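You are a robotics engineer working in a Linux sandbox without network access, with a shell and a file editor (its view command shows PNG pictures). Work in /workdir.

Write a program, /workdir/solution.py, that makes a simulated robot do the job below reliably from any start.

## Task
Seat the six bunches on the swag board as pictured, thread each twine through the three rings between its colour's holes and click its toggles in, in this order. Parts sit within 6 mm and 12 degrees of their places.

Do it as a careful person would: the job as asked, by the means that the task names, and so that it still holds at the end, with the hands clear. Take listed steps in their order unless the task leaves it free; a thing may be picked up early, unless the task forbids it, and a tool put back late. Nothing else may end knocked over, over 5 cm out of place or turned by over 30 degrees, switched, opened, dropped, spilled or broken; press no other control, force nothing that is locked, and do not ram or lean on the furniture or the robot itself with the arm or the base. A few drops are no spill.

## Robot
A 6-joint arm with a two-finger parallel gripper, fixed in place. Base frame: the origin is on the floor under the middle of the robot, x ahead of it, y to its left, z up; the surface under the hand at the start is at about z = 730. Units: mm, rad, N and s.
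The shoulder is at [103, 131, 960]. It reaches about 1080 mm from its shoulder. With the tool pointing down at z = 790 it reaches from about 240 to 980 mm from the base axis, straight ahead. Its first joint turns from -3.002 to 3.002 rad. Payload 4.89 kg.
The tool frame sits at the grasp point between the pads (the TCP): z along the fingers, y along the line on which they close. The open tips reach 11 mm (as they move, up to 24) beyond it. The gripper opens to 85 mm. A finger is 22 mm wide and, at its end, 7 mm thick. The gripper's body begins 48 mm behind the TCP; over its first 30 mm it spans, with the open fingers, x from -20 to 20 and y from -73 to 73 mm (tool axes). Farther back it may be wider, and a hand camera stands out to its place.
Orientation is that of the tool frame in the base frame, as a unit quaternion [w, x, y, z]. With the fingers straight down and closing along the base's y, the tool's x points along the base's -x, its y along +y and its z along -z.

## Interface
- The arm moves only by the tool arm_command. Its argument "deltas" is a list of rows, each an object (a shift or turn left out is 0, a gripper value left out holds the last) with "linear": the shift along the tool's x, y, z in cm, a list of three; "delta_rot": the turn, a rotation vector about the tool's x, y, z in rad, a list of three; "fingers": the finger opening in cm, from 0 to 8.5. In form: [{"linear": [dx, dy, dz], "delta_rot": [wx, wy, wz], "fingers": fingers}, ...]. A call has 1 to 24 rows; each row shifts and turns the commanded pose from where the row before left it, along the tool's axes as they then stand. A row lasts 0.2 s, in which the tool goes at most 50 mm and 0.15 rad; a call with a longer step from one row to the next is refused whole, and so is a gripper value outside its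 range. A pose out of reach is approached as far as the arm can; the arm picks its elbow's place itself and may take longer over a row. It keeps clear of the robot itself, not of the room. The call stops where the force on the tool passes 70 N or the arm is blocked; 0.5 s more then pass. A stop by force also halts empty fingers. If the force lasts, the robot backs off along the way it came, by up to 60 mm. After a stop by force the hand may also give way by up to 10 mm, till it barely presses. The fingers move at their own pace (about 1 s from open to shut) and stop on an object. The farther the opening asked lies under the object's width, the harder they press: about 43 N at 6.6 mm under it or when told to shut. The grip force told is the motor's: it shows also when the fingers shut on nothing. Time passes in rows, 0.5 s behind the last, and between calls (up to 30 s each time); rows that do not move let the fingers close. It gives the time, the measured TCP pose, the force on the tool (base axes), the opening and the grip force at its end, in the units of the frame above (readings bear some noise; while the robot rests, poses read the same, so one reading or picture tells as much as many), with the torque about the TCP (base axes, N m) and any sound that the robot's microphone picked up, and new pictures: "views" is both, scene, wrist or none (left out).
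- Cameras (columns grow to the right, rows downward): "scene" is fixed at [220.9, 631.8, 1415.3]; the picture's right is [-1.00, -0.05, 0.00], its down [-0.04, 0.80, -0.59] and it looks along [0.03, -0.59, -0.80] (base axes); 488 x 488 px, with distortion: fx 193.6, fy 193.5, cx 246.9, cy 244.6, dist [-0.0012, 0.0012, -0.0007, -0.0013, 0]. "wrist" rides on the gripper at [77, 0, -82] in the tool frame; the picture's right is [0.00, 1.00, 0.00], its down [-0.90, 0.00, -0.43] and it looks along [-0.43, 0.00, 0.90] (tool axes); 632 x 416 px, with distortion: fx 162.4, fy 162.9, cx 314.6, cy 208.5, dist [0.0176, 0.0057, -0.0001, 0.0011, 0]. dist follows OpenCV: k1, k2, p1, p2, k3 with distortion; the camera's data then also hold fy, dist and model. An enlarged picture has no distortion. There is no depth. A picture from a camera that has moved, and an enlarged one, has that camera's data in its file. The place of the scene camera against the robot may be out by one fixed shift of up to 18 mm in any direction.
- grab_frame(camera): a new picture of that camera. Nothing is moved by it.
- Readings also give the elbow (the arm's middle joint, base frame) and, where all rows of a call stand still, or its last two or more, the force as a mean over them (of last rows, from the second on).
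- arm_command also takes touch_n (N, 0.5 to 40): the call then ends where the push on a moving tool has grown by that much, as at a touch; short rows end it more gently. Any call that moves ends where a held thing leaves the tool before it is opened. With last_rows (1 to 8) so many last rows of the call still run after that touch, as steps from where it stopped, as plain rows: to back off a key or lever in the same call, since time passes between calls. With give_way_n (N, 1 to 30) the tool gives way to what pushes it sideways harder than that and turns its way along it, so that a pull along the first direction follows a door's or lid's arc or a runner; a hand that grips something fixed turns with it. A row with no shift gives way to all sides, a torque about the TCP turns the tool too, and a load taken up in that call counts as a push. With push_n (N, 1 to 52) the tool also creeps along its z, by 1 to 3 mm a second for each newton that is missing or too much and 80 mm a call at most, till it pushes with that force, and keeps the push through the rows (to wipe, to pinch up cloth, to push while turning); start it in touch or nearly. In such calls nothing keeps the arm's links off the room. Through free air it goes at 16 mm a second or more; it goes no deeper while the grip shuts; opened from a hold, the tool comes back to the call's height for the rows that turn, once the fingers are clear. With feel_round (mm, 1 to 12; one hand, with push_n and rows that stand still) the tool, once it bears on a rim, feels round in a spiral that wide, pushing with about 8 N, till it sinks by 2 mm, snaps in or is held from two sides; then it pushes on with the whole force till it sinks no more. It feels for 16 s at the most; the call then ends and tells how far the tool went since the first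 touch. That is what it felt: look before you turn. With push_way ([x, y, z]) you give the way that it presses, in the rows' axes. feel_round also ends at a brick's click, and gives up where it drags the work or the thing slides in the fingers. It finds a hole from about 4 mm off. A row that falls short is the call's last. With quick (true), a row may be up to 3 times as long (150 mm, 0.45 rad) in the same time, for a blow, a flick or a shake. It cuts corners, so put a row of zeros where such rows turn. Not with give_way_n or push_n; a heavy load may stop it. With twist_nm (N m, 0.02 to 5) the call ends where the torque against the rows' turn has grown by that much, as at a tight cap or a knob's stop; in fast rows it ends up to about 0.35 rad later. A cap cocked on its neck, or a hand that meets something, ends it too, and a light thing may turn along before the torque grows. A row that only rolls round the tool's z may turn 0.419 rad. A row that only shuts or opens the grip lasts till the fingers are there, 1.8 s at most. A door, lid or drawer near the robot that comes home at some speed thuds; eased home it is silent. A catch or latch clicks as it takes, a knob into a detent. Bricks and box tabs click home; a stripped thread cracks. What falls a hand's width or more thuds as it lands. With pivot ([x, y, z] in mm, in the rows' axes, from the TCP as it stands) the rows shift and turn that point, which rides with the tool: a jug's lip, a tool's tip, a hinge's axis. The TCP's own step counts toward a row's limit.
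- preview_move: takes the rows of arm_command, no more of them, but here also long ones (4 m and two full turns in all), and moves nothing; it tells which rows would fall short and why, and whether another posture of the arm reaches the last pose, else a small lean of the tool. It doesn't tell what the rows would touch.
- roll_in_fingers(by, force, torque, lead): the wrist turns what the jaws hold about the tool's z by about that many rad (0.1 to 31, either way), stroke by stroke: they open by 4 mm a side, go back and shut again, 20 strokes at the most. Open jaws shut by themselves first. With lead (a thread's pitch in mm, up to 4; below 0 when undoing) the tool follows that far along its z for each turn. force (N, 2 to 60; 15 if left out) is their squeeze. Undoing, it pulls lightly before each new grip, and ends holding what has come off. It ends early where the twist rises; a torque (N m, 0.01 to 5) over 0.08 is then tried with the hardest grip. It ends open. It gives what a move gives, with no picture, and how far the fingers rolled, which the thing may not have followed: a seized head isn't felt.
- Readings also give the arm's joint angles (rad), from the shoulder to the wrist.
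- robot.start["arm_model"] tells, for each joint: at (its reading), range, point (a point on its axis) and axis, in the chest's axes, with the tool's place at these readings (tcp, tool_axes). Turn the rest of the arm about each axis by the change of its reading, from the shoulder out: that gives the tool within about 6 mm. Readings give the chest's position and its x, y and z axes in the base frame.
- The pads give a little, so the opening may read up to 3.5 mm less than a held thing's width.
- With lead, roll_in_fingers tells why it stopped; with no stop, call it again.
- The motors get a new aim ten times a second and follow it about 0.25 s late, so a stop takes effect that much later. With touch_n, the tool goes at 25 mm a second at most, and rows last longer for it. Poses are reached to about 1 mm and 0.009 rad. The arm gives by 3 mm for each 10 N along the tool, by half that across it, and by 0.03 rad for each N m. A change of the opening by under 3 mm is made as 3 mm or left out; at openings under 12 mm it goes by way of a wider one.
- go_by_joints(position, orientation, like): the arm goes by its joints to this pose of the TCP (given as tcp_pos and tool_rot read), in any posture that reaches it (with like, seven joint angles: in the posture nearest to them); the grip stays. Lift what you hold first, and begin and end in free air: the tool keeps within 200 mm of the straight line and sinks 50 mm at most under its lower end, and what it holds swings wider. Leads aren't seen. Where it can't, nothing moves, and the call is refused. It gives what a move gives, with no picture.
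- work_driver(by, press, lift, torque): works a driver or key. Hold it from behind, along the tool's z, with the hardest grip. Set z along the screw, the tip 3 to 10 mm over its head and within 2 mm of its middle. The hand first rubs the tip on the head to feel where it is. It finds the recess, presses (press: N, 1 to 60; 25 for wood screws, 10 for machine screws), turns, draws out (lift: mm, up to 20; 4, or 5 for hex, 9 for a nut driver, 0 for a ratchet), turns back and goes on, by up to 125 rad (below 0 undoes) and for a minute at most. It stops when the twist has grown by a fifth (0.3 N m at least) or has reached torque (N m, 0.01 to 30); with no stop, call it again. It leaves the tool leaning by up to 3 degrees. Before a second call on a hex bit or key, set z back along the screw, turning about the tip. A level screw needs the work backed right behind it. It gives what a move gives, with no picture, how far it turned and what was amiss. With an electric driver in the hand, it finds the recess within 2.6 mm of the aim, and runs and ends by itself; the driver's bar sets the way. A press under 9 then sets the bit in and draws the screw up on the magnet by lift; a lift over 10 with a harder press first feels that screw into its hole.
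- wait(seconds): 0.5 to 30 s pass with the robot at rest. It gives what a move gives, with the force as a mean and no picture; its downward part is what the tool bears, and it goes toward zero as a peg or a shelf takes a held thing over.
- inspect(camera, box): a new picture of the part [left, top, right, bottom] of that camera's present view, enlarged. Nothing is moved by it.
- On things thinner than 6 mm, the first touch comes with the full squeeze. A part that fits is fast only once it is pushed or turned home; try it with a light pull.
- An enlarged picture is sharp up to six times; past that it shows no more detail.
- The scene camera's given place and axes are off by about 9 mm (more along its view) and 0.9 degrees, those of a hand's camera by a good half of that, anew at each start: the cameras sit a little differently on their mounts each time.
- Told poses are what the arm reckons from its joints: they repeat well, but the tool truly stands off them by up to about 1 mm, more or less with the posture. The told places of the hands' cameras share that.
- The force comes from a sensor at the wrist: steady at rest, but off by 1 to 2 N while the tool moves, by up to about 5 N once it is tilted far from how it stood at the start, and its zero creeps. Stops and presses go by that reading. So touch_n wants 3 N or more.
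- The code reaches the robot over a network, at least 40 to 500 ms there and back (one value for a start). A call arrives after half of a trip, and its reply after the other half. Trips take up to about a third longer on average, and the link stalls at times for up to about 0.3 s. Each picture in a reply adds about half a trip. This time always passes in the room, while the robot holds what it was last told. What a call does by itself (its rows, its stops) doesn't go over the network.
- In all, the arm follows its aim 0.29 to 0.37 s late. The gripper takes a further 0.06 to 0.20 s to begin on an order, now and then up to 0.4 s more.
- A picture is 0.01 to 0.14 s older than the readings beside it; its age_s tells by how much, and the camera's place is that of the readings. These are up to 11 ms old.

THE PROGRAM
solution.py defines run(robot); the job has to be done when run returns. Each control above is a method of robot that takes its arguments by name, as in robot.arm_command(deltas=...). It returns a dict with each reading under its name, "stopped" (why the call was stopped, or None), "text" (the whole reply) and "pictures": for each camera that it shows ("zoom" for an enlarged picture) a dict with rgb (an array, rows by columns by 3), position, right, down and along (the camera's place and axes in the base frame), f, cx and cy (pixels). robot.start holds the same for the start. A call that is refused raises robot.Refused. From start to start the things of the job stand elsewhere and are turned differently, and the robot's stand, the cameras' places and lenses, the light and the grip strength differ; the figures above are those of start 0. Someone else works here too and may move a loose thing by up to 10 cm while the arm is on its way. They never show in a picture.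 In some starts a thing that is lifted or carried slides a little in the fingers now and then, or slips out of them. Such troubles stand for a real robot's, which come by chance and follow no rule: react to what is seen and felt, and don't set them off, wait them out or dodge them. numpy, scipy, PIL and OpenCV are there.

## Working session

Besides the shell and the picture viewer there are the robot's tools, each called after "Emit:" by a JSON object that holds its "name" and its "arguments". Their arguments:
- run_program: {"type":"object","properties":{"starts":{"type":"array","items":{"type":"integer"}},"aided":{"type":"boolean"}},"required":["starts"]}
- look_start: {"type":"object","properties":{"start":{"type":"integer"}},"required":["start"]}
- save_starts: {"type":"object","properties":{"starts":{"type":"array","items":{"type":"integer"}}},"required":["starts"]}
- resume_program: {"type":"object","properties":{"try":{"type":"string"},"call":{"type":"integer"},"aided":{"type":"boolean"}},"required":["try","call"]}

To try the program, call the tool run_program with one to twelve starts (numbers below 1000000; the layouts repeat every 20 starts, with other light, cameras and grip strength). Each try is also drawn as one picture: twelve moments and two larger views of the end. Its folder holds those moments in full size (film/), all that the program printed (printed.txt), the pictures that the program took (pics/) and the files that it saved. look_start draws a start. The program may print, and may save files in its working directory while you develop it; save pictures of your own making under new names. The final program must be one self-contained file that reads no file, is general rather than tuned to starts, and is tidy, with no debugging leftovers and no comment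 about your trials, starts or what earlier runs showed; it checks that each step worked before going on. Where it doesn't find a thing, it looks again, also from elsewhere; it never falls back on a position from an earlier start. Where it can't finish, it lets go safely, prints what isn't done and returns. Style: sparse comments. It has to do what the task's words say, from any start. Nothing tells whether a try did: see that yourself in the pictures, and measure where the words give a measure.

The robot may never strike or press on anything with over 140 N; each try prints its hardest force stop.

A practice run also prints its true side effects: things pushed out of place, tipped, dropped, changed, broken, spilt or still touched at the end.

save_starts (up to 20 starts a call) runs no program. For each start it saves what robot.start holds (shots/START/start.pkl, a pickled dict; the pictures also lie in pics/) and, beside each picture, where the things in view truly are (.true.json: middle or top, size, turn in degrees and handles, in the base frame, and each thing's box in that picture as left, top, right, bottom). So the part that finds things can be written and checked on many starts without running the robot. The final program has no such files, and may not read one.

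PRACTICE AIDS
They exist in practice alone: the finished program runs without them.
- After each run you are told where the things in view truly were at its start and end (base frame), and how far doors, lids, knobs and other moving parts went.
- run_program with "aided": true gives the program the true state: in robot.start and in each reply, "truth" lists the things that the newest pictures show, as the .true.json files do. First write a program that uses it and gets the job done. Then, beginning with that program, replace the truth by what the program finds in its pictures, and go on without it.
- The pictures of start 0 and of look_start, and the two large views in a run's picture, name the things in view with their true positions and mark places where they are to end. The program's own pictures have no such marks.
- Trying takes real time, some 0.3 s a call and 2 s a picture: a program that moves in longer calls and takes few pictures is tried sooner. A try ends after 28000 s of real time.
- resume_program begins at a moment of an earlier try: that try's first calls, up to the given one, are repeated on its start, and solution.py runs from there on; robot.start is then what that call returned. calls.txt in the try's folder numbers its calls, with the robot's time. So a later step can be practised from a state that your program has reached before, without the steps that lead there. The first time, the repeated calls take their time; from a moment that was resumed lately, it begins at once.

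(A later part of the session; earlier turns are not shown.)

```bash
cd /workdir && sed -n 520,1000p solution.py
```

```text
    """Like twine_colour, but neutral on the discs, on a twin toggle and where a ring or the hand may hide a toggle."""
    evidence = twine_colour(view, colour)
    circle = (DISC_RADIUS + 1.2) * np.c_[COMPASS, np.zeros(len(COMPASS))]
    solids = [hole_place(i) + circle for i, hole in enumerate(HOLES) if hole[0] == colour]
    solids += [twin.at(1.1 * TOGGLE_BODY)] if twin else []
    alike = view.covered_by([solid for solid in solids if view.shows(view.project(solid.mean(0)), -150)])
    near = [ring for ring in rings if view.shows(view.project(ring.middle), -150)]
    hidden = np.maximum(view.covered_by(ring_solids(near, RING_TUBE + 1.0)), 1 - view.free)
    return np.float32(np.where(evidence > 0, evidence * (1 - alike), evidence * (1 - hidden)))


def outline_of(view, places, corners):
    """The outline of a convex solid at each of the places, as columns and rows."""
    pixels = view.project(places[:, None, :3] + corners @ spin(*places[:, 3:].T).transpose(0, 2, 1))
    outline = np.take_along_axis(pixels, (pixels @ COMPASS.T).argmax(1)[..., None], 1)
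    return outline[:, None, :, 0], outline[:, None, :, 1]


def spans(x, y, rows):
    """From which column to which each of the rows runs within an outline."""
    share = (rows[..., None] - y) / (np.roll(y, -1, -1) - y + 1e-9)
    crossings, crosses = x + share * (np.roll(x, -1, -1) - x), (share >= 0) & (share <= 1)
    return np.where(crosses, crossings, 1e4).min(-1), np.where(crosses, crossings, -1e4).max(-1)


def silhouette_sum(view, running_sum, places, corners):
    """The sum of an image over a solid less what the pin hides, from the image's running sum along its rows."""
    x, y = outline_of(view, places, corners)
    top, height = y.min(-1), np.ptp(y, axis=-1)
    rows = top + height * (np.arange(40) + 0.5) / 40
    left, right = spans(x, y, rows)
    pin_left, pin_right = spans(*outline_of(view, places, TOGGLE_PIN), rows)
    facing = ((view.eye - places[:, :3]) * spin(*places[:, 3:].T)[..., 0]).sum(1, keepdims=True) > FACE
    pin_left = np.clip(pin_left, left, right)
    pin_right = np.where(facing & (corners is TOGGLE_BODY), np.clip(pin_right, pin_left, right), pin_left)
    ends = np.stack([left, pin_left, pin_right, right]) - 0.5
    sums = view.sample(running_sum, np.stack([ends, np.broadcast_to(rows, ends.shape)], -1))
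    return (sums[1] - sums[0] + sums[3] - sums[2]).mean(1) * height[:, 0]


class ToggleMatch:
    """A score for places of a toggle: the area of its colour that it covers less that of other colours."""

    def __init__(self, views, evidence, near):
        self.views, self.near = views, near
        images = [evidence(view) for view in views]
        for image in images:
            image[[0, -1]] = 0
        self.sums = [np.cumsum(image, 1) for image in images]
        self.coloured = [np.cumsum(np.maximum(image, 0), 1) for image in images]
        self.plain = [np.cumsum(np.minimum(image, 0), 1) for image in images]

    def area(self, images, places, corners=TOGGLE_BODY):
        return np.array([silhouette_sum(view, image, places, corners) / view.scale_at(self.near) ** 2
                         for view, image in zip(self.views, images)])

    def __call__(self, places):
        lowest = places[:, 2] + np.minimum(SHOULDER * np.sin(places[:, 4]), FACE * np.sin(places[:, 4]))
        sunk = np.maximum(floor_under(places) + 6.0 * np.cos(places[:, 4]) - lowest, 0)
        return self.area(self.sums, places).mean(0) - 30 * sunk

    def quality(self, place):
        """Near 1 if every view shows the toggle's colour all over the toggle."""
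        places = np.array([place])
        coloured, plain = self.area(self.coloured, places), self.area(self.plain, places)
        return float(((coloured + plain) / np.maximum(coloured - plain, 150)).min())

    def sense(self, place):
        """Above 0 if the twine leaves the toggle at its rear, below 0 if at its pin."""
        places = np.array([place])
        twine, pin = prism((REAR - 1, 2.5), (REAR - 7, 3.5)), prism((FACE + 3, 2.5), (FACE + 9, 3.5))
        return float((self.area(self.coloured, places, twine) - self.area(self.coloured, places, pin)).mean())


def fit_toggle(match, start, reach=4.0):
    spread = vec(1, 1, 1, 0.04, 0.06, 0.06)
    place, _ = search(match, start, reach * spread, 8, 80)
    rolled = [search(match, (*place[:3], roll, *place[4:]), spread, 6, 60) for roll in (-0.35, 0, 0.35)]
    place, _ = search(match, max(rolled, key=lambda fit: fit[1])[0], 0.7 * spread * vec(1, 1, 1, 4, 1, 1), 9, 80)
    return Part(place, match.quality(place))


def toggle_spots(view, evidence, z):
    """Where a view shows patches of a toggle's colour which are too thick for twine, thickest first."""
    thickness = cv2.distanceTransform(np.uint8(evidence(view) > 0.3), cv2.DIST_L2, 5)
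    rows, columns = np.nonzero(thickness > 1.5)
    spots = view.on_level(np.c_[columns, rows], z)
    radii = thickness[rows, columns] * ((spots - view.eye) @ view.axes[:, 2]) / view.f
    found = []
    while len(radii) and radii.max() > 3.0 and len(found) < 12:
        around = np.linalg.norm(spots - spots[radii.argmax()], axis=1) < 22
        found.append(np.average(spots[around], axis=0, weights=radii[around] ** 3))
        spots, radii = spots[~around], radii[~around]
    return found


def lying_flat(toggle):
    """The toggle set square on the board or on the rail, or None if it does not lie so."""
    for floor in (floor_under(toggle.middle), RAIL_TOP):
        # Twine close beside a toggle makes it seem higher, and on the open board nothing could hold it up.
        leeway = 7.0 if floor == 0 and toggle.middle[1] < RAILS[1][2] - 20 else 3.5
        if -2.5 < toggle.middle[2] - floor - TOGGLE_FLAT < leeway and abs(toggle.pitch) < 0.14:
            return Part((*toggle.middle[:2], floor + TOGGLE_FLAT, 0, 0, toggle.yaw), toggle.score)
    return None


def end_for_end(toggle):
    """The same body with its pin where the twine is."""
    return Part((*toggle.at((FACE + REAR, 0, 0)), -toggle.roll, -toggle.pitch, toggle.yaw + np.pi), toggle.score)


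def toggle_at_spot(views, evidence, spot):
    """The toggle near a spot seen in the first view, whatever its height and direction."""
    match = ToggleMatch(views, evidence, spot)
    ray = (views[0].eye - spot) / (views[0].eye - spot)[2]
    places = vec(*[(*(spot + ray * (z - spot[2]) + along * vec(np.cos(yaw), np.sin(yaw), 0)), 0, pitch, yaw)
                   for z, pitch in ((floor_under(spot) + 6.5, 0), (12, -0.4), (12, 0.4), (17, -0.8), (17, 0.8),
                                    (21, 0), (31, -1.5))
                   for yaw in np.radians(np.arange(0, 360, 15)) for along in (-7, 0, 7)])
    first = fit_toggle(match, places[np.argmax(match(places))])
    second = fit_toggle(match, end_for_end(first).place, 2.0)
    toggle = max(first, second, key=lambda part: match(part.place[None])[0] + 2 * match.sense(part.place))
    if flat := lying_flat(toggle):
        return Part(search(match, flat.place, vec(1, 1, 0, 0, 0, 0.05), 6, 60)[0], toggle.score)
    return toggle


# ---------------------------------------------------------------- the arm

WRIST_LENGTH, WRIST_ASIDE, WRIST_LINK = 242.0, 134.0, 100.0
TWIST_LIMIT = 3.0
FOREARM_HEIGHT = 92.0


class Pose:
    """Where the middle of the shut fingertips is, and how the tool is turned (see pointing_down)."""

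    def __init__(self, tip, yaw, tilt=0.0, roll=0.0):
        self.tip, self.angles = np.array(tip, float), vec(yaw, tilt, roll)
        self.axes = pointing_down(yaw, tilt, roll)
        self.tcp = self.tip - TIP * self.axes[:, 2]

    @classmethod
    def of(cls, tip, axes):
        yaw = heading(np.cross(UP, axes[:, 1]))
        rest = pointing_down(yaw).T @ axes
        return cls(tip, yaw, np.arctan2(rest[0, 2], rest[0, 0]), np.arctan2(rest[2, 1], rest[1, 1]))

    @classmethod
    def viewing(cls, target, distance, yaw, slant=0.0, tilt=0.0, roll=0.0):
        """The camera is that far from the target; a positive slant puts it toward the fingers in the picture."""
        axes = pointing_down(yaw, tilt, roll)
        eye = target - distance * axes @ vec(-np.sin(slant), 0, np.cos(slant))
        return cls(eye + axes @ (TIP * UP - CAMERA_IN_TOOL), yaw, tilt, roll)

    def at(self, tip):
        return Pose(tip, *self.angles)

    def shifted(self, shift):
        return self.at(self.tip + shift)

    def at_height(self, z):
        return self.at(vec(self.tip[0], self.tip[1], z))

    def at_least(self, z):
        return self.at_height(max(self.tip[2], z))

    def is_near(self, other):
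        return np.linalg.norm(self.tip - other.tip) < 1.5 and np.abs(self.axes - other.axes).max() < 0.03

    def to_tool(self, points):
        return (points - self.tip) @ self.axes

    def from_tool(self, points):
        return self.tip + points @ self.axes.T

    def hand(self, opening):
        """The gripper as convex solids."""
        gap, solids = opening / 2, []
        for side in (-1, 1):
            pad = box_corners((-11.3, 11.3), (gap - 0.3, gap + 7.5), (0.3, -38))
            back = np.vstack([box_corners((-9, 9), (gap + 5, gap + 13), (-10,)),
                              box_corners((-14, 14), (gap + 3, gap + 22), (-40,))])
            links = np.vstack([box_corners((-20, 20), (gap - 1, gap + 36), (-36,)),
                               box_corners((-22, 22), (0, 75), (-85,))])
            solids += [self.from_tool(part * vec(1, side, 1)) for part in (pad, back, links)]
        return solids


class Arm:
    def __init__(self, robot):
        self.robot, self.frame, self.mount = robot, Frame(), np.zeros(6)
        self.lens = robot.start["pictures"]["wrist"]
        self.shoulder = np.array(robot.start["arm_model"]["point"][0], float)
        self.snaps = 0
        self.read(robot.start)
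        self.aim = self.pose

    def read(self, reply):
        self.reply = reply
        w, x, y, z = reply["tool_rot"]
        axes = self.frame.axes.T @ Rotation.from_quat([x, y, z, w]).as_matrix()
        self.pose = Pose.of(self.frame.from_base(reply["tcp_pos"]) + TIP * axes[:, 2], axes)
        self.force = np.array(reply["force"]) @ self.frame.axes
        self.opening = reply["opening"]
        self.snaps += any(line.startswith("heard") and "snap" in line for line in reply["text"].splitlines())
        return reply

    def use_frame(self, frame):
        tip, (yaw, tilt, roll) = self.frame.to_base(self.aim.tip), self.aim.angles
        self.aim = Pose(frame.from_base(tip), yaw + self.frame.yaw - frame.yaw, tilt, roll)
        self.frame = frame
        self.read(self.reply)

    def wrist(self, pose):
        """The middle of the wrist, and the direction from there to the forearm's end."""
        middle = pose.tcp - WRIST_LENGTH * pose.axes[:, 2]
        x, y, _ = middle - self.frame.from_base(self.shoulder)
        pan = np.arctan2(y, x) - np.arcsin(min(WRIST_ASIDE / np.hypot(x, y), 1))
        return middle, unit(np.cross(vec(-np.sin(pan), np.cos(pan), 0), pose.axes[:, 2]))

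    def twist(self, pose):
        """How far the last joint is from the middle of its range."""
        inward = self.wrist(pose)[1] @ pose.axes
        return float(np.arctan2(inward[1], inward[0]))

    def in_range(self, pose):
        twist = self.twist(pose)
        return Pose(pose.tip, pose.angles[0] - twist + np.clip(twist, -TWIST_LIMIT, TWIST_LIMIT), *pose.angles[1:])

    def can(self, *goals):
        """Whether the arm can go through the goals with its forearm well above the work."""
        if any(middle[2] + WRIST_LINK * inward[2] < FOREARM_HEIGHT for middle, inward in map(self.wrist, goals)):
            return False
        rows = self.rows(self.route(goals, 250.0, 0.55))
        return len(rows) <= 24 and "short" not in self.robot.preview_move(deltas=rows)["text"]

    def path(self, start, goal, step, turn_step):
        change = goal.angles - start.angles
        twisted = self.twist(goal) - self.twist(start)
        change[0] = twisted + wrap(change[0] - twisted)
        way = np.linalg.norm(goal.tip - start.tip) + TIP * np.abs(change[1:]).sum()
        way += TIP * abs(change[0]) * max(np.abs(start.angles[1:]).sum(), np.abs(goal.angles[1:]).sum())
        count = int(np.ceil(max(way / step, np.abs(change).sum() / turn_step, 1)))
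        return [Pose(start.tip + (goal.tip - start.tip) * share, *(start.angles + change * share))
                for share in np.arange(1, count + 1) / count]

    def route(self, goals, step, turn_step):
        poses = [self.aim]
        for goal in goals:
            poses += self.path(poses[-1], goal, step, turn_step)
        return poses

    @staticmethod
    def rows(poses):
        return [{"linear": ((b.tcp - a.tcp) @ a.axes / 10).tolist(), "delta_rot": rotvec_of(a.axes.T @ b.axes).tolist()}
                for a, b in zip(poses, poses[1:])]

    def move(self, *goals, step=40.0, turn_step=0.14, fingers=None, **options):
        """Go through the goals; True if the tool got there without being stopped."""
        poses = self.route(goals, step, turn_step)
        rows = self.rows(poses) + ([] if options else [{}])
        if fingers is not None:
            rows[0]["fingers"] = fingers / 10
        for first in range(0, len(rows), 24):
            reply = self.read(self.robot.arm_command(deltas=rows[first:first + 24], **options))
            aim = poses[min(first + 24, len(poses) - 1)]
            off, tilted = self.pose.tip - aim.tip, rotvec_of(self.pose.axes @ aim.axes.T)
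            if reply["stopped"] or np.linalg.norm(off) > 3.5 or np.linalg.norm(tilted) > 0.04:
                pressing = not reply["stopped"] and np.linalg.norm(self.force) > 7
                self.aim = aim if pressing else self.pose
                return False
        self.aim = Pose.of(aim.tip + 0.5 * off, turn(0.3 * tilted) @ aim.axes)
        return True

    def ease_off(self, height):
        """Bring the tool up and upright; where the arm has come too near to itself, by way of a step aside."""
        steps = [length * level(yaw) for length in (25, 60) for yaw in np.radians(np.arange(0, 360, 45))]
        for aside in (np.zeros(3), *steps):
            raised = self.aim.at_least(height).shifted(aside)
            upright = Pose(raised.tip, raised.angles[0])
            if self.can(raised, upright):
                self.move(raised, upright, step=15)
                return

    def feel_round(self, way):
        """Push that way and feel round in a spiral till the held thing sinks in."""
        self.read(self.robot.arm_command(deltas=[{}], push_n=8, feel_round=5, push_way=(way @ self.aim.axes).tolist()))
        self.aim = self.pose

    def set_fingers(self, opening):
        self.read(self.robot.arm_command(deltas=[{"fingers": opening / 10}]))
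        return self.opening

    def camera(self):
        """A view without a picture, for where the hand camera now stands."""
        start = self.robot.start
        w, x, y, z = start["tool_rot"]
        change = self.frame.axes @ self.pose.axes @ Rotation.from_quat([x, y, z, w]).as_matrix().T
        moved = {name: change @ self.lens[name] for name in ("right", "down", "along")}
        moved["position"] = self.frame.to_base(self.pose.tcp) + change @ (self.lens["position"] - start["tcp_pos"])
        return View({**self.lens, **moved}, self.frame, self.mount)

    def look(self, points=None, margin=0.0):
        """The hand camera's picture, enlarged to the given points and a margin round them."""
        if points is None:
            return self.view_of(self.robot.grab_frame(camera="wrist")["pictures"]["wrist"])
        points = np.atleast_2d(points)
        pixels = self.camera().project(np.vstack([points + margin * side for side in SIX_WAYS]))
        size = np.array(self.lens["rgb"].shape[1::-1], float)
        low, high = np.clip(pixels.min(0), 0, size), np.clip(pixels.max(0), 0, size)
        half = size / 2 * np.clip(((high - low) / size).max(), 1 / 6, 1)
        middle = np.clip((low + high) / 2, half, size - half)
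        box = [int(round(value)) for value in (*(middle - half), *(middle + half))]
        return self.view_of(self.robot.inspect(camera="wrist", box=box)["pictures"]["zoom"])

    def view_of(self, picture):
        return View(picture, self.frame, self.mount, self.pose.hand(self.opening))


# ---------------------------------------------------------------- room for the hand

# Each finger as boxes: half width, thickness, and from where to where behind its tip.
FINGER_BOXES = vec((11, 6.6, 0, 38), (9.5, 12, 5.8, 21), (9.5, 13.4, 8.5, 21), (13.5, 19, 21, 30),
                   (14, 25, 30, 40), (19.5, 33, 40, 55), (20, 45, 55, 70))
# The gripper's body, the wrist and the camera, as (low, high) corners about the fingertips.
BODY_BOXES = vec(((-20, -68, -102), (20, 68, -70)), ((-42, -45, -300), (42, 45, -102)),
                 ((45, -40, -130), (100, 40, -92)))
# Fingertips that reach less far below a toggle's axis may ride up over its facets or off its pin.
BODY_DEPTH, PIN_DEPTH = 3.7, 4.5
BLOCKS = (*RAILS, (-BOARD_HALF[0], BOARD_HALF[0], -BOARD_HALF[1], BOARD_HALF[1], 0.0))


def hand_boxes(opening):
    gap = opening / 2
    finger = vec(*[((-half, gap, -far), (half, gap + thick, -near)) for half, thick, near, far in FINGER_BOXES])
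    return np.vstack([finger, np.sort(finger * vec(1, -1, 1), axis=1), BODY_BOXES])


def box_distance(points, low, high):
    beyond = np.maximum(low - points, points - high)
    return np.sqrt((np.maximum(beyond, 0) ** 2).sum(-1)) + np.minimum(beyond.max(-1), 0)


def ground_distance(points):
    """How far points are from the table, the board and its rails."""
    blocks = [box_distance(points, vec(u0, v0, -50), vec(u1, v1, top)) for u0, u1, v0, v1, top in BLOCKS]
    return np.min([points[..., 2] + BOARD_THICKNESS, *blocks], axis=0)


def edge_balls():
    edges = []
    for u0, u1, v0, v1, top in BLOCKS:
        edges += [(u, v, top, 0) for u in np.arange(u0, u1, 2.0) for v in (v0, v1)]
        edges += [(u, v, top, 0) for v in np.arange(v0, v1, 2.0) for u in (u0, u1)]
    return vec(*edges)


def balls_of(part, balls):
    return np.c_[part.at(balls[:, :3]), balls[:, 3]]


EDGE_BALLS = edge_balls()
BUNCH_BALLS = vec(*[(*point, RING_TUBE) for point in RING_CIRCLE],
                  *[(x, 7 * np.sin(a), 7 * np.cos(a) - 8.7, 1.6) for x in (-25, -21.7, -18.5)
                    for a in np.radians(np.arange(-100, 101, 20))],
                  *[(x, 0, -8.7, 5.9) for x in range(-60, -28, 4)],
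                  *[(x, y, 0, 18.5) for x, y in ((-78, 0), (-92, -17), (-92, 17), (-108, -17), (-108, 0), (-108, 17))])
TOGGLE_BALLS = vec(*[(x, 0, 0, TOGGLE_RIDGE) for x in range(-10, 20, 4)])
PIN_BALLS = vec(*[(x, 0, 0, PIN_RADIUS) for x in (16, 19, 22)])
TOGGLE_SKIN = np.c_[prism(*[(x, TOGGLE_RIDGE) for x in np.linspace(SHOULDER, FACE, 7)], (FACE, 5.0)), np.zeros(48)]


def clearances(poses, opening, balls):
    """For each pose, the least distance of the hand from the board, its rails and the balls (u, v, z, radius)."""
    tips, axes = np.float32([pose.tip for pose in poses]), np.float32([pose.axes for pose in poses])
    balls = np.vstack([EDGE_BALLS, balls])
    apart = np.linalg.norm(balls[:, :3] - tips.mean(0), axis=1)
    boxes = np.float32(hand_boxes(opening))
    corners = np.vstack([box_corners(*box.T) for box in boxes])
    least = ground_distance(tips[:, None] + corners @ axes.transpose(0, 2, 1)).min(1)
    spread = np.linalg.norm(tips - tips.mean(0), axis=1).max()
    for low, high in boxes:
        near = np.float32(balls[apart - balls[:, 3] < np.linalg.norm(np.maximum(-low, high)) + spread + 5])
        if len(near):
            local = (near[:, :3] - tips[:, None]) @ axes
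            least = np.minimum(least, (box_distance(local, low, high) - near[:, 3]).min(1))
    return least


class Hold:
    """How a part sits between the fingers: its middle in the tool, and the tool's tilt when it is level."""

    def __init__(self, pose, part):
        self.offset = pose.to_tool(part.middle) * vec(1, 0, 1)
        axis = part.axis @ pose.axes
        self.sign = 1 if axis[0] > 0 else -1
        self.lean = np.arctan2(self.sign * axis[2], self.sign * axis[0])

    def pose(self, middle, yaw, pitch=0.0):
        pose = Pose((0, 0, 0), yaw + np.pi * (self.sign < 0), self.lean + self.sign * pitch)
        return pose.at(middle - pose.axes @ self.offset)

    def part(self, pose):
        axis = pose.axes @ (self.sign * vec(np.cos(self.lean), 0, np.sin(self.lean)))
        yaw = pose.angles[0] + np.pi * (self.sign < 0)
        level = rot_z(yaw).T @ axis
        if abs(level[1]) > 0.05:
            return Part((*pose.from_tool(self.offset), 0, np.arcsin(axis[2]), heading(axis)))
        return Part((*pose.from_tool(self.offset), 0, np.arctan2(level[2], level[0]), yaw))


def toggle_grips(toggle, by_pin, balls):
    """Ways to take a toggle by its pin or its body, best first, each as (merit, clearance, pose, opening)."""
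    first, last = (FACE, PIN_END) if by_pin else (SHOULDER, FACE)
    line = toggle.at([(x, 0, 0) for x in np.linspace(first + 0.5, last - 0.5, 20)])
    stations = FACE + FINGER_HALF_WIDTH + vec(1.5, 3, 4.5) if by_pin else vec(-14, -8, 2, 12, 18)
    poses, merits = [], []
    for roll in np.radians(np.arange(-32, 33, 8)):
        for slant in np.radians((-36, -24, -12, 0, 12, 24, 36)):
            axes = spin(roll, toggle.pitch, toggle.yaw) @ np.diag([1.0, -1.0, -1.0]) @ rot_y(slant)
            if axes[2, 2] > -0.78:
                continue
            for station in stations:
                overhang = np.sign(station - (first + last) / 2) * (by_pin or abs(station) > 5)
                edge = station - FINGER_HALF_WIDTH * overhang
                for depth in (1.0, 1.8, 2.5, 3.2, 4.0, 5.0, 6.0) if by_pin else (1.0, 2.5, 4.0, 6.0):
                    pose = Pose.of(toggle.at((edge, 0, 0)) + axes @ vec(station - edge, 0, depth), axes)
                    local = pose.to_tool(line)
                    inside = np.minimum(-local[:, 2], FINGER_HALF_WIDTH - np.abs(local[:, 0]))
                    length = np.clip(inside, 0, 3).mean() / 3 * (last - first)
                    if length > 4:
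                        poses.append(pose)
                        reach = -local[inside > 0, 2].mean() if by_pin else depth
                        shallow = max((PIN_DEPTH if by_pin else BODY_DEPTH) - reach, 0)
                        merits.append(0.35 * min(length, 7) + 3 * axes[2, 2] ** 2 - 3 - shallow)
    if not poses:
        return []
    opening, shut = (12.0, 2 * PIN_RADIUS) if by_pin else (20.0, 2 * TOGGLE_FLAT)
    room = clearances(poses, opening, np.vstack([balls, balls_of(toggle, TOGGLE_SKIN)]) if by_pin else balls)
    room = np.minimum(room, clearances(poses, shut, balls) + 1)
    return sorted(((merit + min(gap, 2.5), gap, pose, opening) for merit, gap, pose in zip(merits, room, poses)),
                  key=lambda grip: -grip[0])


def room_gained(toggle, along, shift, balls):
    """About how much farther from the rails and the balls a toggle gets when it is shifted at a point of its length."""
    def room(line):
        rails = [box_distance(line[:, :2], vec(u0, v0), vec(u1, v1)) for u0, u1, v0, v1, _ in RAILS]
        others = (np.linalg.norm(balls[:, :3] - line[:, None], axis=2) - balls[:, 3]).min(1)
        return min(np.min(rails), 25) + np.minimum(others, 40).mean()

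    stations = vec(-14, 4, 23)
    before = toggle.middle + np.outer(stations, toggle.axis)
    swing = np.outer((stations - along) * (along - 3) / 500, shift - shift @ toggle.axis * toggle.axis)
    return 3 * (room(before + (shift + swing) / 3) - room(before))


def toggle_strokes(toggle, balls, urge):
    """Short strokes of the shut fingertips that push a toggle or drag it by its top, as (merit, start, end)."""
    faces = ((0, FINGER_HALF_WIDTH, 4.5), (np.pi / 2, FINGER_THICKNESS, 8.5))
    starts, ends, gains = [], [], []
    for (along, radius), yaw, length in product(((-8, TOGGLE_RIDGE), (9, TOGGLE_RIDGE), (22, PIN_RADIUS)),
                                                np.radians(np.arange(0, 360, 30)), (10, 16)):
        point, way, across = toggle.at((along, 0, 0)), level(yaw), level(yaw + np.pi / 2)
        gain = room_gained(toggle, along, (length - 4) * way, balls)
        for (turned, ahead, wide), aside in product(faces, (0, -1, 1)):
            beside, top = radius + ahead + 2, radius + 1.1
            for behind, rise, sink, effect in ((beside, -0.35 * radius, 0, 1), (beside, 0.4 * radius, 0, 0.8),
                                               (ahead - 3, top, 4, 0.6), (2 - ahead, top, 4, 0.3)):
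                starts.append(Pose(point - behind * way + aside * wide * across + rise * UP, yaw + turned))
                ends.append(starts[-1].shifted(length * way - sink * UP))
                gains.append(effect * (gain + urge) - 0.7 * abs(aside))
    own = balls_of(toggle, np.vstack([TOGGLE_SKIN, PIN_BALLS]))
    gaps = np.minimum(clearances(starts, 0, np.vstack([balls, own])), clearances(ends, 0, balls))
    return list(zip(vec(*gains) + 10 * np.minimum(gaps, 0.8), starts, ends))


# ---------------------------------------------------------------- measuring the board

TO_RAIL = np.pi / 2
```

```bash
cd /workdir && sed -n 1000,1400p solution.py
```

```text
TO_RAIL = np.pi / 2


def locate_board(arm):
    """Find the board, then measure it and the hand camera's mounting on the four discs."""
    views = [View(picture, Frame()) for picture in arm.robot.start["pictures"].values()]
    for attempt in range(4):
        for guess in board_guesses(views):
            arm.use_frame(guess)
            arm.move(Pose((40 * attempt, 0, 230 + 30 * attempt), TO_RAIL), fingers=30)
            ends = vec((-470, HOLE_V, RAIL_TOP), (0, HOLE_V, RAIL_TOP), (470, HOLE_V, RAIL_TOP))
            frame = frame_from_discs([arm.look(ends[:2], 60), arm.look(ends[1:], 60)], guess)
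            if frame is not None:
                arm.use_frame(frame)
                if measure_board(arm):
                    return
            views.append(View(arm.look().picture, Frame()))
        views.append(View(arm.robot.grab_frame(camera="scene")["pictures"]["scene"], Frame()))
    raise Failed("the swag board was not found")


def measure_board(arm):
    middle = vec(0, HOLE_V, RAIL_TOP)
    stations = [((1, 2), Pose.viewing(middle, 250, TO_RAIL)),
                ((0,), Pose.viewing(hole_place(0), 160, TO_RAIL)),
                ((1, 2), Pose.viewing(middle, 175, 0.15, 0.2, -0.45)),
                ((1, 2), Pose.viewing(middle, 150, TO_RAIL, -0.2)),
                ((1, 2), Pose.viewing(middle, 175, np.pi - 0.15, 0.2, -0.45)),
                ((3,), Pose.viewing(hole_place(3), 160, TO_RAIL))]
    sightings = []
    for holes, station in stations:
        arm.move(station)
        view = arm.look([hole_place(hole) for hole in holes], 28)
        for hole in holes:
            sightings += [(view.picture, hole, rim) for place, rim in find_discs(view, HOLES[hole][0])
                          if np.linalg.norm(place - hole_place(hole)) < 25]
    if len(sightings) < 8 or not {0, 3} & {hole for _, hole, _ in sightings}:
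        return False
    frame, mount, misfit = calibrate(sightings, arm.frame)
    if misfit > 0.6:
        return False
    arm.mount = mount
    arm.use_frame(frame)
    return True


# ---------------------------------------------------------------- the job

CRUISE = 66.0
SEAT_HEIGHT = 17.8
STEEP = np.radians(52)
CHANNEL_MIDDLE = (RAILS[0][2] + RAILS[1][3]) / 2
REST_SHORT = 5.2
GRIP_WIDTHS = {"ring": (3.0, 7.0), "stem": (8.0, 18.5), "body": (11.5, 16.5), "pin": (4.5, 7.5), "twine": (0.4, 5.0)}
# The room asked for the fingers; where a toggle lies tight, they may brush a rail.
CLEAR, BRUSHING = 0.2, -1.0
TOGGLE_SECTIONS = vec((REAR, 4.0), (SHOULDER, TOGGLE_FLAT), (FACE, TOGGLE_FLAT), (PIN_END, PIN_RADIUS))
# For each twine: the hole of the toggle that leads, that of the other, and its bunches in the order of threading.
TWINES = {"red": (1, 0, ("teal", "white", "red")), "blue": (2, 3, ("black", "purple", "green"))}


def apart(a, b):
    return float(np.linalg.norm((a - b)[:2]))


def seat_of(name):
    return Part((SLOTS[list(LEAVES).index(name)], SEAT_V, SEAT_HEIGHT, 0, 0, TO_RAIL))


def is_seated(name, bunch):
    off = bunch.place - seat_of(name).place
    off[3:] = np.degrees(wrap(off[3:]))
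    return bool((np.abs(off - vec(0, 0.8, 0, 0, 0, 0)) < (2.5, 3.0, 2.2, 12, 4.5, 5)).all())


def side_of(hole):
    return np.sign(HOLES[hole][1])


def twin_of(hole):
    return next(other for other in range(len(HOLES)) if other != hole and HOLES[other][0] == HOLES[hole][0])


def standing_in(hole, lift=0.0):
    return Part((*(hole_place(hole) + (FACE + lift) * UP), 0, -np.pi / 2, 0))


def crossing(toggle, ring):
    """Where along its length a toggle passes through a ring, or None."""
    normal = ring.axes[:, 1]
    if abs(toggle.axis @ normal) < 0.4:
        return None
    along = (ring.middle - toggle.middle) @ normal / (toggle.axis @ normal)
    inside = np.linalg.norm(toggle.at((along, 0, 0)) - ring.middle) < RING_RADIUS - 2
    return along if inside and REAR - 3 < along < PIN_END + 3 else None


class Job:
    def __init__(self, robot):
        self.arm = Arm(robot)
        self.random = np.random.default_rng(0)
        self.overview = []
        self.last_tried, self.vain_tries = np.full(3, np.inf), 0
        self.missed_grips, self.layings = 0, Counter()
        self.bunches, self.toggles = {}, {}
        self.seated, self.threaded, self.clicked = set(), set(), set()

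    @property
    def rings(self):
        return list(self.bunches.values())

    # ------------------------------------------------------------ moving and looking

    def obstacles(self, but=None):
        return np.vstack([np.zeros((0, 4))]
                         + [balls_of(part, BUNCH_BALLS) for name, part in self.bunches.items() if name != but]
                         + [balls_of(part, TOGGLE_BALLS) for hole, part in self.toggles.items() if hole != but])

    def way_to(self, goal, height=CRUISE - 4):
        """Up, upright, across and down."""
        aim = self.arm.aim
        way = [aim]
        for pose in (aim.at_least(44), Pose(aim.at_least(height).tip, aim.angles[0]), goal.at_least(height)):
            if not pose.is_near(way[-1]) and not pose.is_near(goal):
                way.append(pose)
        return way[1:] + [goal]

    def can_reach(self, goal):
        return self.arm.can(*self.way_to(self.arm.in_range(goal)))

    def go(self, goal, fingers=None):
        arm = self.arm
        goal = arm.in_range(goal)
        if arm.move(*self.way_to(goal), fingers=fingers) or apart(arm.aim.tip, goal.tip) < 8 and arm.move(goal):
            return True
        arm.ease_off(CRUISE)
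        over_board = Pose(((arm.aim.tip[0] + goal.tip[0]) / 2, 0, CRUISE + 50), TO_RAIL)
        arm.move(*self.way_to(over_board, CRUISE + 30), fingers=fingers)
        return arm.move(*self.way_to(goal, CRUISE + 30))

    def look_at(self, target, yaw, aside, margin, distance=160.0):
        pose = Pose.viewing(target + aside * level(yaw + np.pi / 2), distance, yaw, 0.12)
        self.go(pose.at_least(CRUISE), fingers=26)
        return self.arm.look(target, margin)

    def survey(self, shift=0.0):
        self.overview = []
        for side in (-1, 1):
            self.go(Pose((side * (210 + shift), -100 + shift, 200), TO_RAIL), fingers=26)
            self.overview.append(self.arm.look(box_corners((-side * 30, side * 480), (-250, 180), (0,))))

    def measure_board_again(self):
        """The board lies loose and may have been pushed a little."""
        self.go(Pose((0, 0, 160), TO_RAIL), fingers=30)
        measure_board(self.arm)

    def take(self, part, grip, opening, widths, still_there):
        """Close the fingers on a part; how it is then held, or None."""
        arm = self.arm
        grip = arm.in_range(grip)
        closing = grip.axes[:, 1]
        back = unit(UP - closing[2] * closing)
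        above = grip.shifted(back * max(30, 48 - grip.tip[2]) / back[2])
        if not self.go(above, fingers=opening) or not still_there(arm.look(part.middle, 40)):
            return None
        arm.move(grip, step=5, touch_n=4)
        if np.linalg.norm(arm.pose.tip - grip.tip) < 2.2:
            if widths[0] < arm.set_fingers(0) < widths[1]:
                return Hold(arm.pose, part)
            arm.set_fingers(opening)
        arm.move(above, step=12)
        return None

    def carry(self, *goals, **options):
        """Move with a part in the fingers; False if it was lost or the move was stopped."""
        width = self.arm.opening
        return self.arm.move(*map(self.arm.in_range, goals), **options) and abs(self.arm.opening - width) < 2.5

    def release(self, opening):
        arm = self.arm
        arm.set_fingers(opening)
        back = -arm.aim.axes[:, 2]
        clear = arm.aim.shifted(back * np.clip((50 - arm.aim.tip[2]) / back[2], 30, 55))
        arm.move(clear if arm.can(clear) else arm.aim.at_height(clear.tip[2]), step=12)

    # ------------------------------------------------------------ the bunches

    def measure_bunch(self, name, guess):
        target = guess.at((-18, 0, 0))
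        yaw = guess.yaw + np.pi * (abs(self.arm.twist(Pose(guess.middle, guess.yaw))) > 2.2)
        views = [self.look_at(target, yaw, aside, 48) for aside in (-70, 70)]
        starts = ((guess, 6.0), (guess, 2.5), (fit_bunch(views, guess, 2.5, level=True), 1.2))
        bunch = max((fit_bunch(views, start, reach) for start, reach in starts), key=lambda part: part.score)
        mistaken = any(np.linalg.norm(bunch.middle - self.bunches[other].middle) < 12 for other in self.seated - {name})
        return bunch if bunch.score > 0.5 and not mistaken else None

    def leaf_spots(self, name):
        spots = [(share * (1 if (np.abs(spot[:2]) < BOARD_HALF).all() else 0.45), spot)
                 for share, spot in find_leaves(self.overview, name)
                 if all(apart(spot, seat_of(other).at(LEAF_OFFSET)) > 40 for other in self.seated - {name})]
        return [spot for _, spot in sorted(spots, key=lambda pair: -pair[0])]

    def bunch_at(self, name, spot):
        """The bunch of that colour whose leaves lie near a spot, or None."""
        views = []
        for yaw in (TO_RAIL, -TO_RAIL):
            views.append(self.look_at(spot, yaw, 35, 125, 200.0))
            shares = {other: find_leaves(views, other, spot - 70, spot + 70)[:1] for other in LEAVES}
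            if not shares[name]:
                return None
            share, leaves = shares[name][0]
            if any(found and found[0][0] > share and apart(found[0][1], leaves) < 25 for found in shares.values()):
                return None
            guess = level_bunch_round(views[-1], leaves)
            if guess.score > 0.3 and (bunch := self.measure_bunch(name, guess)):
                return bunch
        others = [part for other, part in self.bunches.items() if other != name]
        return self.measure_bunch(name, leaning_bunch_round(views, leaves, others))

    def find_bunch(self, name):
        if name in self.bunches:
            bunch = self.bunch_at(name, self.bunches[name].at(LEAF_OFFSET))
            if bunch:
                return bunch
            self.survey()
        for attempt in range(3):
            for spot in self.leaf_spots(name)[:attempt + 1]:
                bunch = self.bunch_at(name, spot)
                if bunch:
                    return bunch
            self.survey(-40.0 * attempt)
        raise Failed(f"the {name} bunch was not found")

    def place_bunch(self, name, bunch, goal, by_stem=False):
        """Carry a bunch by its ring or, to roll it upright, by its stem."""
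        arm = self.arm
        self.seated.discard(name)
        roll = np.clip(bunch.roll, -0.6, 0.6) * (abs(bunch.roll) > 0.15)
        if by_stem:
            grip = Pose(bunch.at(STEM_OFFSET) - 4 * UP, bunch.yaw)
        else:
            axes = spin(roll, 0 * roll, bunch.yaw) @ np.diag([1.0, -1.0, -1.0])
            top = Part((*bunch.middle, bunch.roll, 0, bunch.yaw)).at((0, 0, RING_RADIUS))
            grip = Pose.of(top + 13.5 * axes[:, 2], axes)
        if grip.from_tool(CAMERA_IN_TOOL)[1] < -BOARD_HALF[1] - 40:
            grip = Pose.of(grip.tip, grip.axes @ rot_z(np.pi))
        grip = grip.shifted(max(1 - clearances([grip], 26, np.zeros((0, 4)))[0], 0) * UP)
        hold = self.take(bunch, grip, 26, GRIP_WIDTHS["stem" if by_stem else "ring"],
                         lambda view: edge_match([view], bunch.middle, 2.0)(bunch.place[None])[0] > 0.2)
        if hold is None:
            return False
        down = hold.pose(goal.middle, goal.yaw)
        if by_stem:
            down = Pose.of(down.tip + vec(0, -16, 6), turn(-roll * goal.axis) @ down.axes)
        lift = 46 if apart(bunch.middle, goal.middle) > 15 or abs(wrap(bunch.yaw - goal.yaw)) > 0.3 else 20
        if self.carry(arm.aim.at_height(down.tip[2] + lift), step=15) and self.carry(down.shifted(lift * UP), step=30):
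            self.carry(down.shifted(18 * UP), step=15)
        if arm.opening > 3:
            self.carry(arm.aim.at_height(down.tip[2] - 2), step=4, touch_n=5)
        self.bunches[name] = hold.part(arm.pose)
        self.release(20)
        return True

    def seat(self, name):
        misses = 0
        for attempt in range(12):
            if attempt == 4:
                self.measure_board_again()
            bunch = self.measure_bunch(name, self.bunches[name]) if name in self.bunches else None
            self.bunches[name] = bunch = bunch or self.find_bunch(name)
            if is_seated(name, bunch):
                self.seated.add(name)
                return
            by_stem = (abs(bunch.roll) > 1.1) != (misses % 3 == 2)
            misses = 0 if self.place_bunch(name, bunch, seat_of(name), by_stem) else misses + 1
        raise Failed(f"the {name} bunch would not go into its seat")

    def seat_all(self):
        self.survey()
        while len(self.seated) < len(LEAVES):
            waiting = [name for name in LEAVES if name not in self.seated]
            spots = {name: spot for name in waiting for spot in self.leaf_spots(name)[:1]}
            room = {name: min([130] + [apart(spot, seat_of(name).at(LEAF_OFFSET))
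                                       for other, spot in spots.items() if other != name]) for name in waiting}
            self.seat(max(room, key=room.get))

    # ------------------------------------------------------------ the toggles

    def evidence_for(self, hole):
        return partial(toggle_evidence, colour=HOLES[hole][0], rings=self.rings, twin=self.toggles.get(twin_of(hole)))

    def toggle_spots_in(self, views, hole, z=TOGGLE_FLAT):
        twin = self.toggles.get(twin_of(hole))
        return [spot for view in views for spot in toggle_spots(view, self.evidence_for(hole), z)
                if (np.abs(spot[:2]) < vec(*BOARD_HALF) + 70).all() and (not twin or apart(spot, twin.middle) > 11)
                and all(apart(spot, bunch.at(LEAF_OFFSET)) > 45 for bunch in self.rings)]

    def measure_toggle(self, hole, near, yaw):
        for _ in range(3):
            first = self.look_at(near, yaw, -48, 42)
            spot = min(self.toggle_spots_in([first], hole, near[2]), key=lambda spot: apart(spot, near), default=None)
            if spot is None:
                return None
            if apart(spot, near) < 20:
                views = [first, self.look_at(spot, yaw, 48, 42)]
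                toggle = toggle_at_spot(views, self.evidence_for(hole), spot)
                if toggle.score > 0.72:
                    return toggle
                spot, yaw = (toggle.middle if toggle.score > 0.4 else spot), yaw + 0.6
            near = spot
        return None

    def toggle_candidates(self, hole):
        near = self.toggles[hole].middle
        yield near
        # A bunch that has left its seat may hide it.
        for name in [name for name, bunch in self.bunches.items() if apart(bunch.middle, near) < 70]:
            self.seat(name)
        yield from sorted(self.toggle_spots_in([self.look_at(near, TO_RAIL, 30, 140, 220.0)], hole),
                          key=lambda spot: apart(spot, near))[:2]
        for shift in (0.0, 60.0):
            self.survey(shift)
            yield from sorted(self.toggle_spots_in(self.overview, hole), key=lambda spot: apart(spot, near))[:3]

    def find_toggle(self, hole):
        yaw, twin = self.toggles[hole].yaw, self.toggles[twin_of(hole)]
        for spot in self.toggle_candidates(hole):
            if toggle := self.measure_toggle(hole, spot, yaw):
                self.toggles[hole] = toggle
                if apart(toggle.middle, twin.middle) < 30:
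                    self.toggles[twin_of(hole)] = self.measure_toggle(twin_of(hole), twin.middle, twin.yaw) or twin
                return toggle
        raise Failed(f"a {HOLES[hole][0]} toggle was not found")

    def find_twine(self, colour):
        """Tell its two toggles apart: the one nearer to the rings will lead."""
        lead, tail, _ = TWINES[colour]
        for attempt in range(4):
            spots = self.toggle_spots_in(self.overview, lead)
            spots = [spot for i, spot in enumerate(spots) if all(apart(spot, other) > 20 for other in spots[:i])]
            if len(spots) >= 2:
                for hole, spot in zip((lead, tail), sorted(spots[:2], key=lambda spot: abs(spot[0]))):
                    self.toggles[hole] = Part((*spot, 0, 0, -TO_RAIL))
                self.find_toggle(tail)
                return
            self.survey(30.0 * attempt)
        raise Failed(f"the {colour} twine was not found")

    def take_toggle(self, hole, toggle, grip, part="body", opening=21.0):
        def still_there(view):
            return ToggleMatch([view], self.evidence_for(hole), toggle.middle).quality(toggle.place) > 0.3
        hold = self.take(toggle, grip, opening, GRIP_WIDTHS[part], still_there)
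        self.missed_grips = 0 if hold else self.missed_grips + 1
        return hold

    def let_toggle_go(self, hole, hold):
        self.toggles[hole] = hold.part(self.arm.pose)
        self.release(max(self.arm.opening + 4.5, 12))

    def best_grip(self, hole, toggle, parts, least_gap):
        """The best grip on one of those parts of a toggle that the arm can reach, as (pose, part, opening), or None."""
        balls = self.obstacles(hole)
        grips = [(*grip, part) for part in parts for grip in
                 toggle_grips(end_for_end(toggle) if part == "twine" else toggle, part != "body", balls)
                 if grip[1] > least_gap]
        for _, _, pose, opening, part in sorted(grips, key=lambda grip: -grip[0])[:12]:
            if self.can_reach(pose):
                return pose, part, opening
        return None

    def landings(self, hole, u):
        """Where a toggle may be laid near u, each as (spot, heading), the best first; the best ones take turns."""
        side, rail = side_of(hole), vec(u, HOLE_V - 1.5, RAIL_TOP)
        between_rings = SLOTS[3] < abs(u) < SLOTS[-1]
        if between_rings:
            places = [(rail, np.pi / 2), (rail, 1.9)]
        elif abs(u) > SLOTS[-1]:
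            places = [(vec(side * (SLOTS[-1] + 80), v, 0), turned)
                      for v, turned in ((60, 0.9), (40, 2.3), (60, 1.5), (20, 3.0))]
        else:
            places = [(rail, 0.6), (rail, np.pi / 2), (vec(0, 45, 0), 0.0)]
        good, poor = [], []
        for spot, turned in places:
            laid = Part((*(spot + TOGGLE_FLAT * UP), 0, 0, TO_RAIL + side * turned))
            (good if between_rings or self.steep_grip(hole, laid) else poor).append((spot, laid.yaw))
        gap = (hole, np.searchsorted(SLOTS, u))
        first = self.layings[gap] // 2 % max(len(good), 1)
        self.layings[gap] += 1
        return good[first:] + good[:first] + poor

    def way_down(self, hole, hold, spot, yaw):
        """Poses that bring a held toggle down on the level surface at a spot, with the least drop."""
        pitches = np.radians(np.arange(-32, 33, 4))
        lifts = 0.4 + (np.c_[-np.sin(pitches), np.cos(pitches)] @ TOGGLE_SECTIONS.T).max(1)
        poses = [hold.pose(spot + lift * UP, yaw, pitch) for lift, pitch in zip(lifts, pitches)]
        extra = np.maximum(1.2 - clearances(poses, self.arm.opening + 5, self.obstacles(hole)), 0)
        best = np.argmin(lifts + extra)
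        down = self.arm.in_range(poses[best].shifted(extra[best] * UP))
        height = max(down.tip[2] + 9, self.arm.aim.tip[2], 52 * (apart(down.tip, self.arm.aim.tip) > 60))
        return [self.arm.aim.at_height(height), down.at_height(height), down.shifted(9 * UP), down]
```

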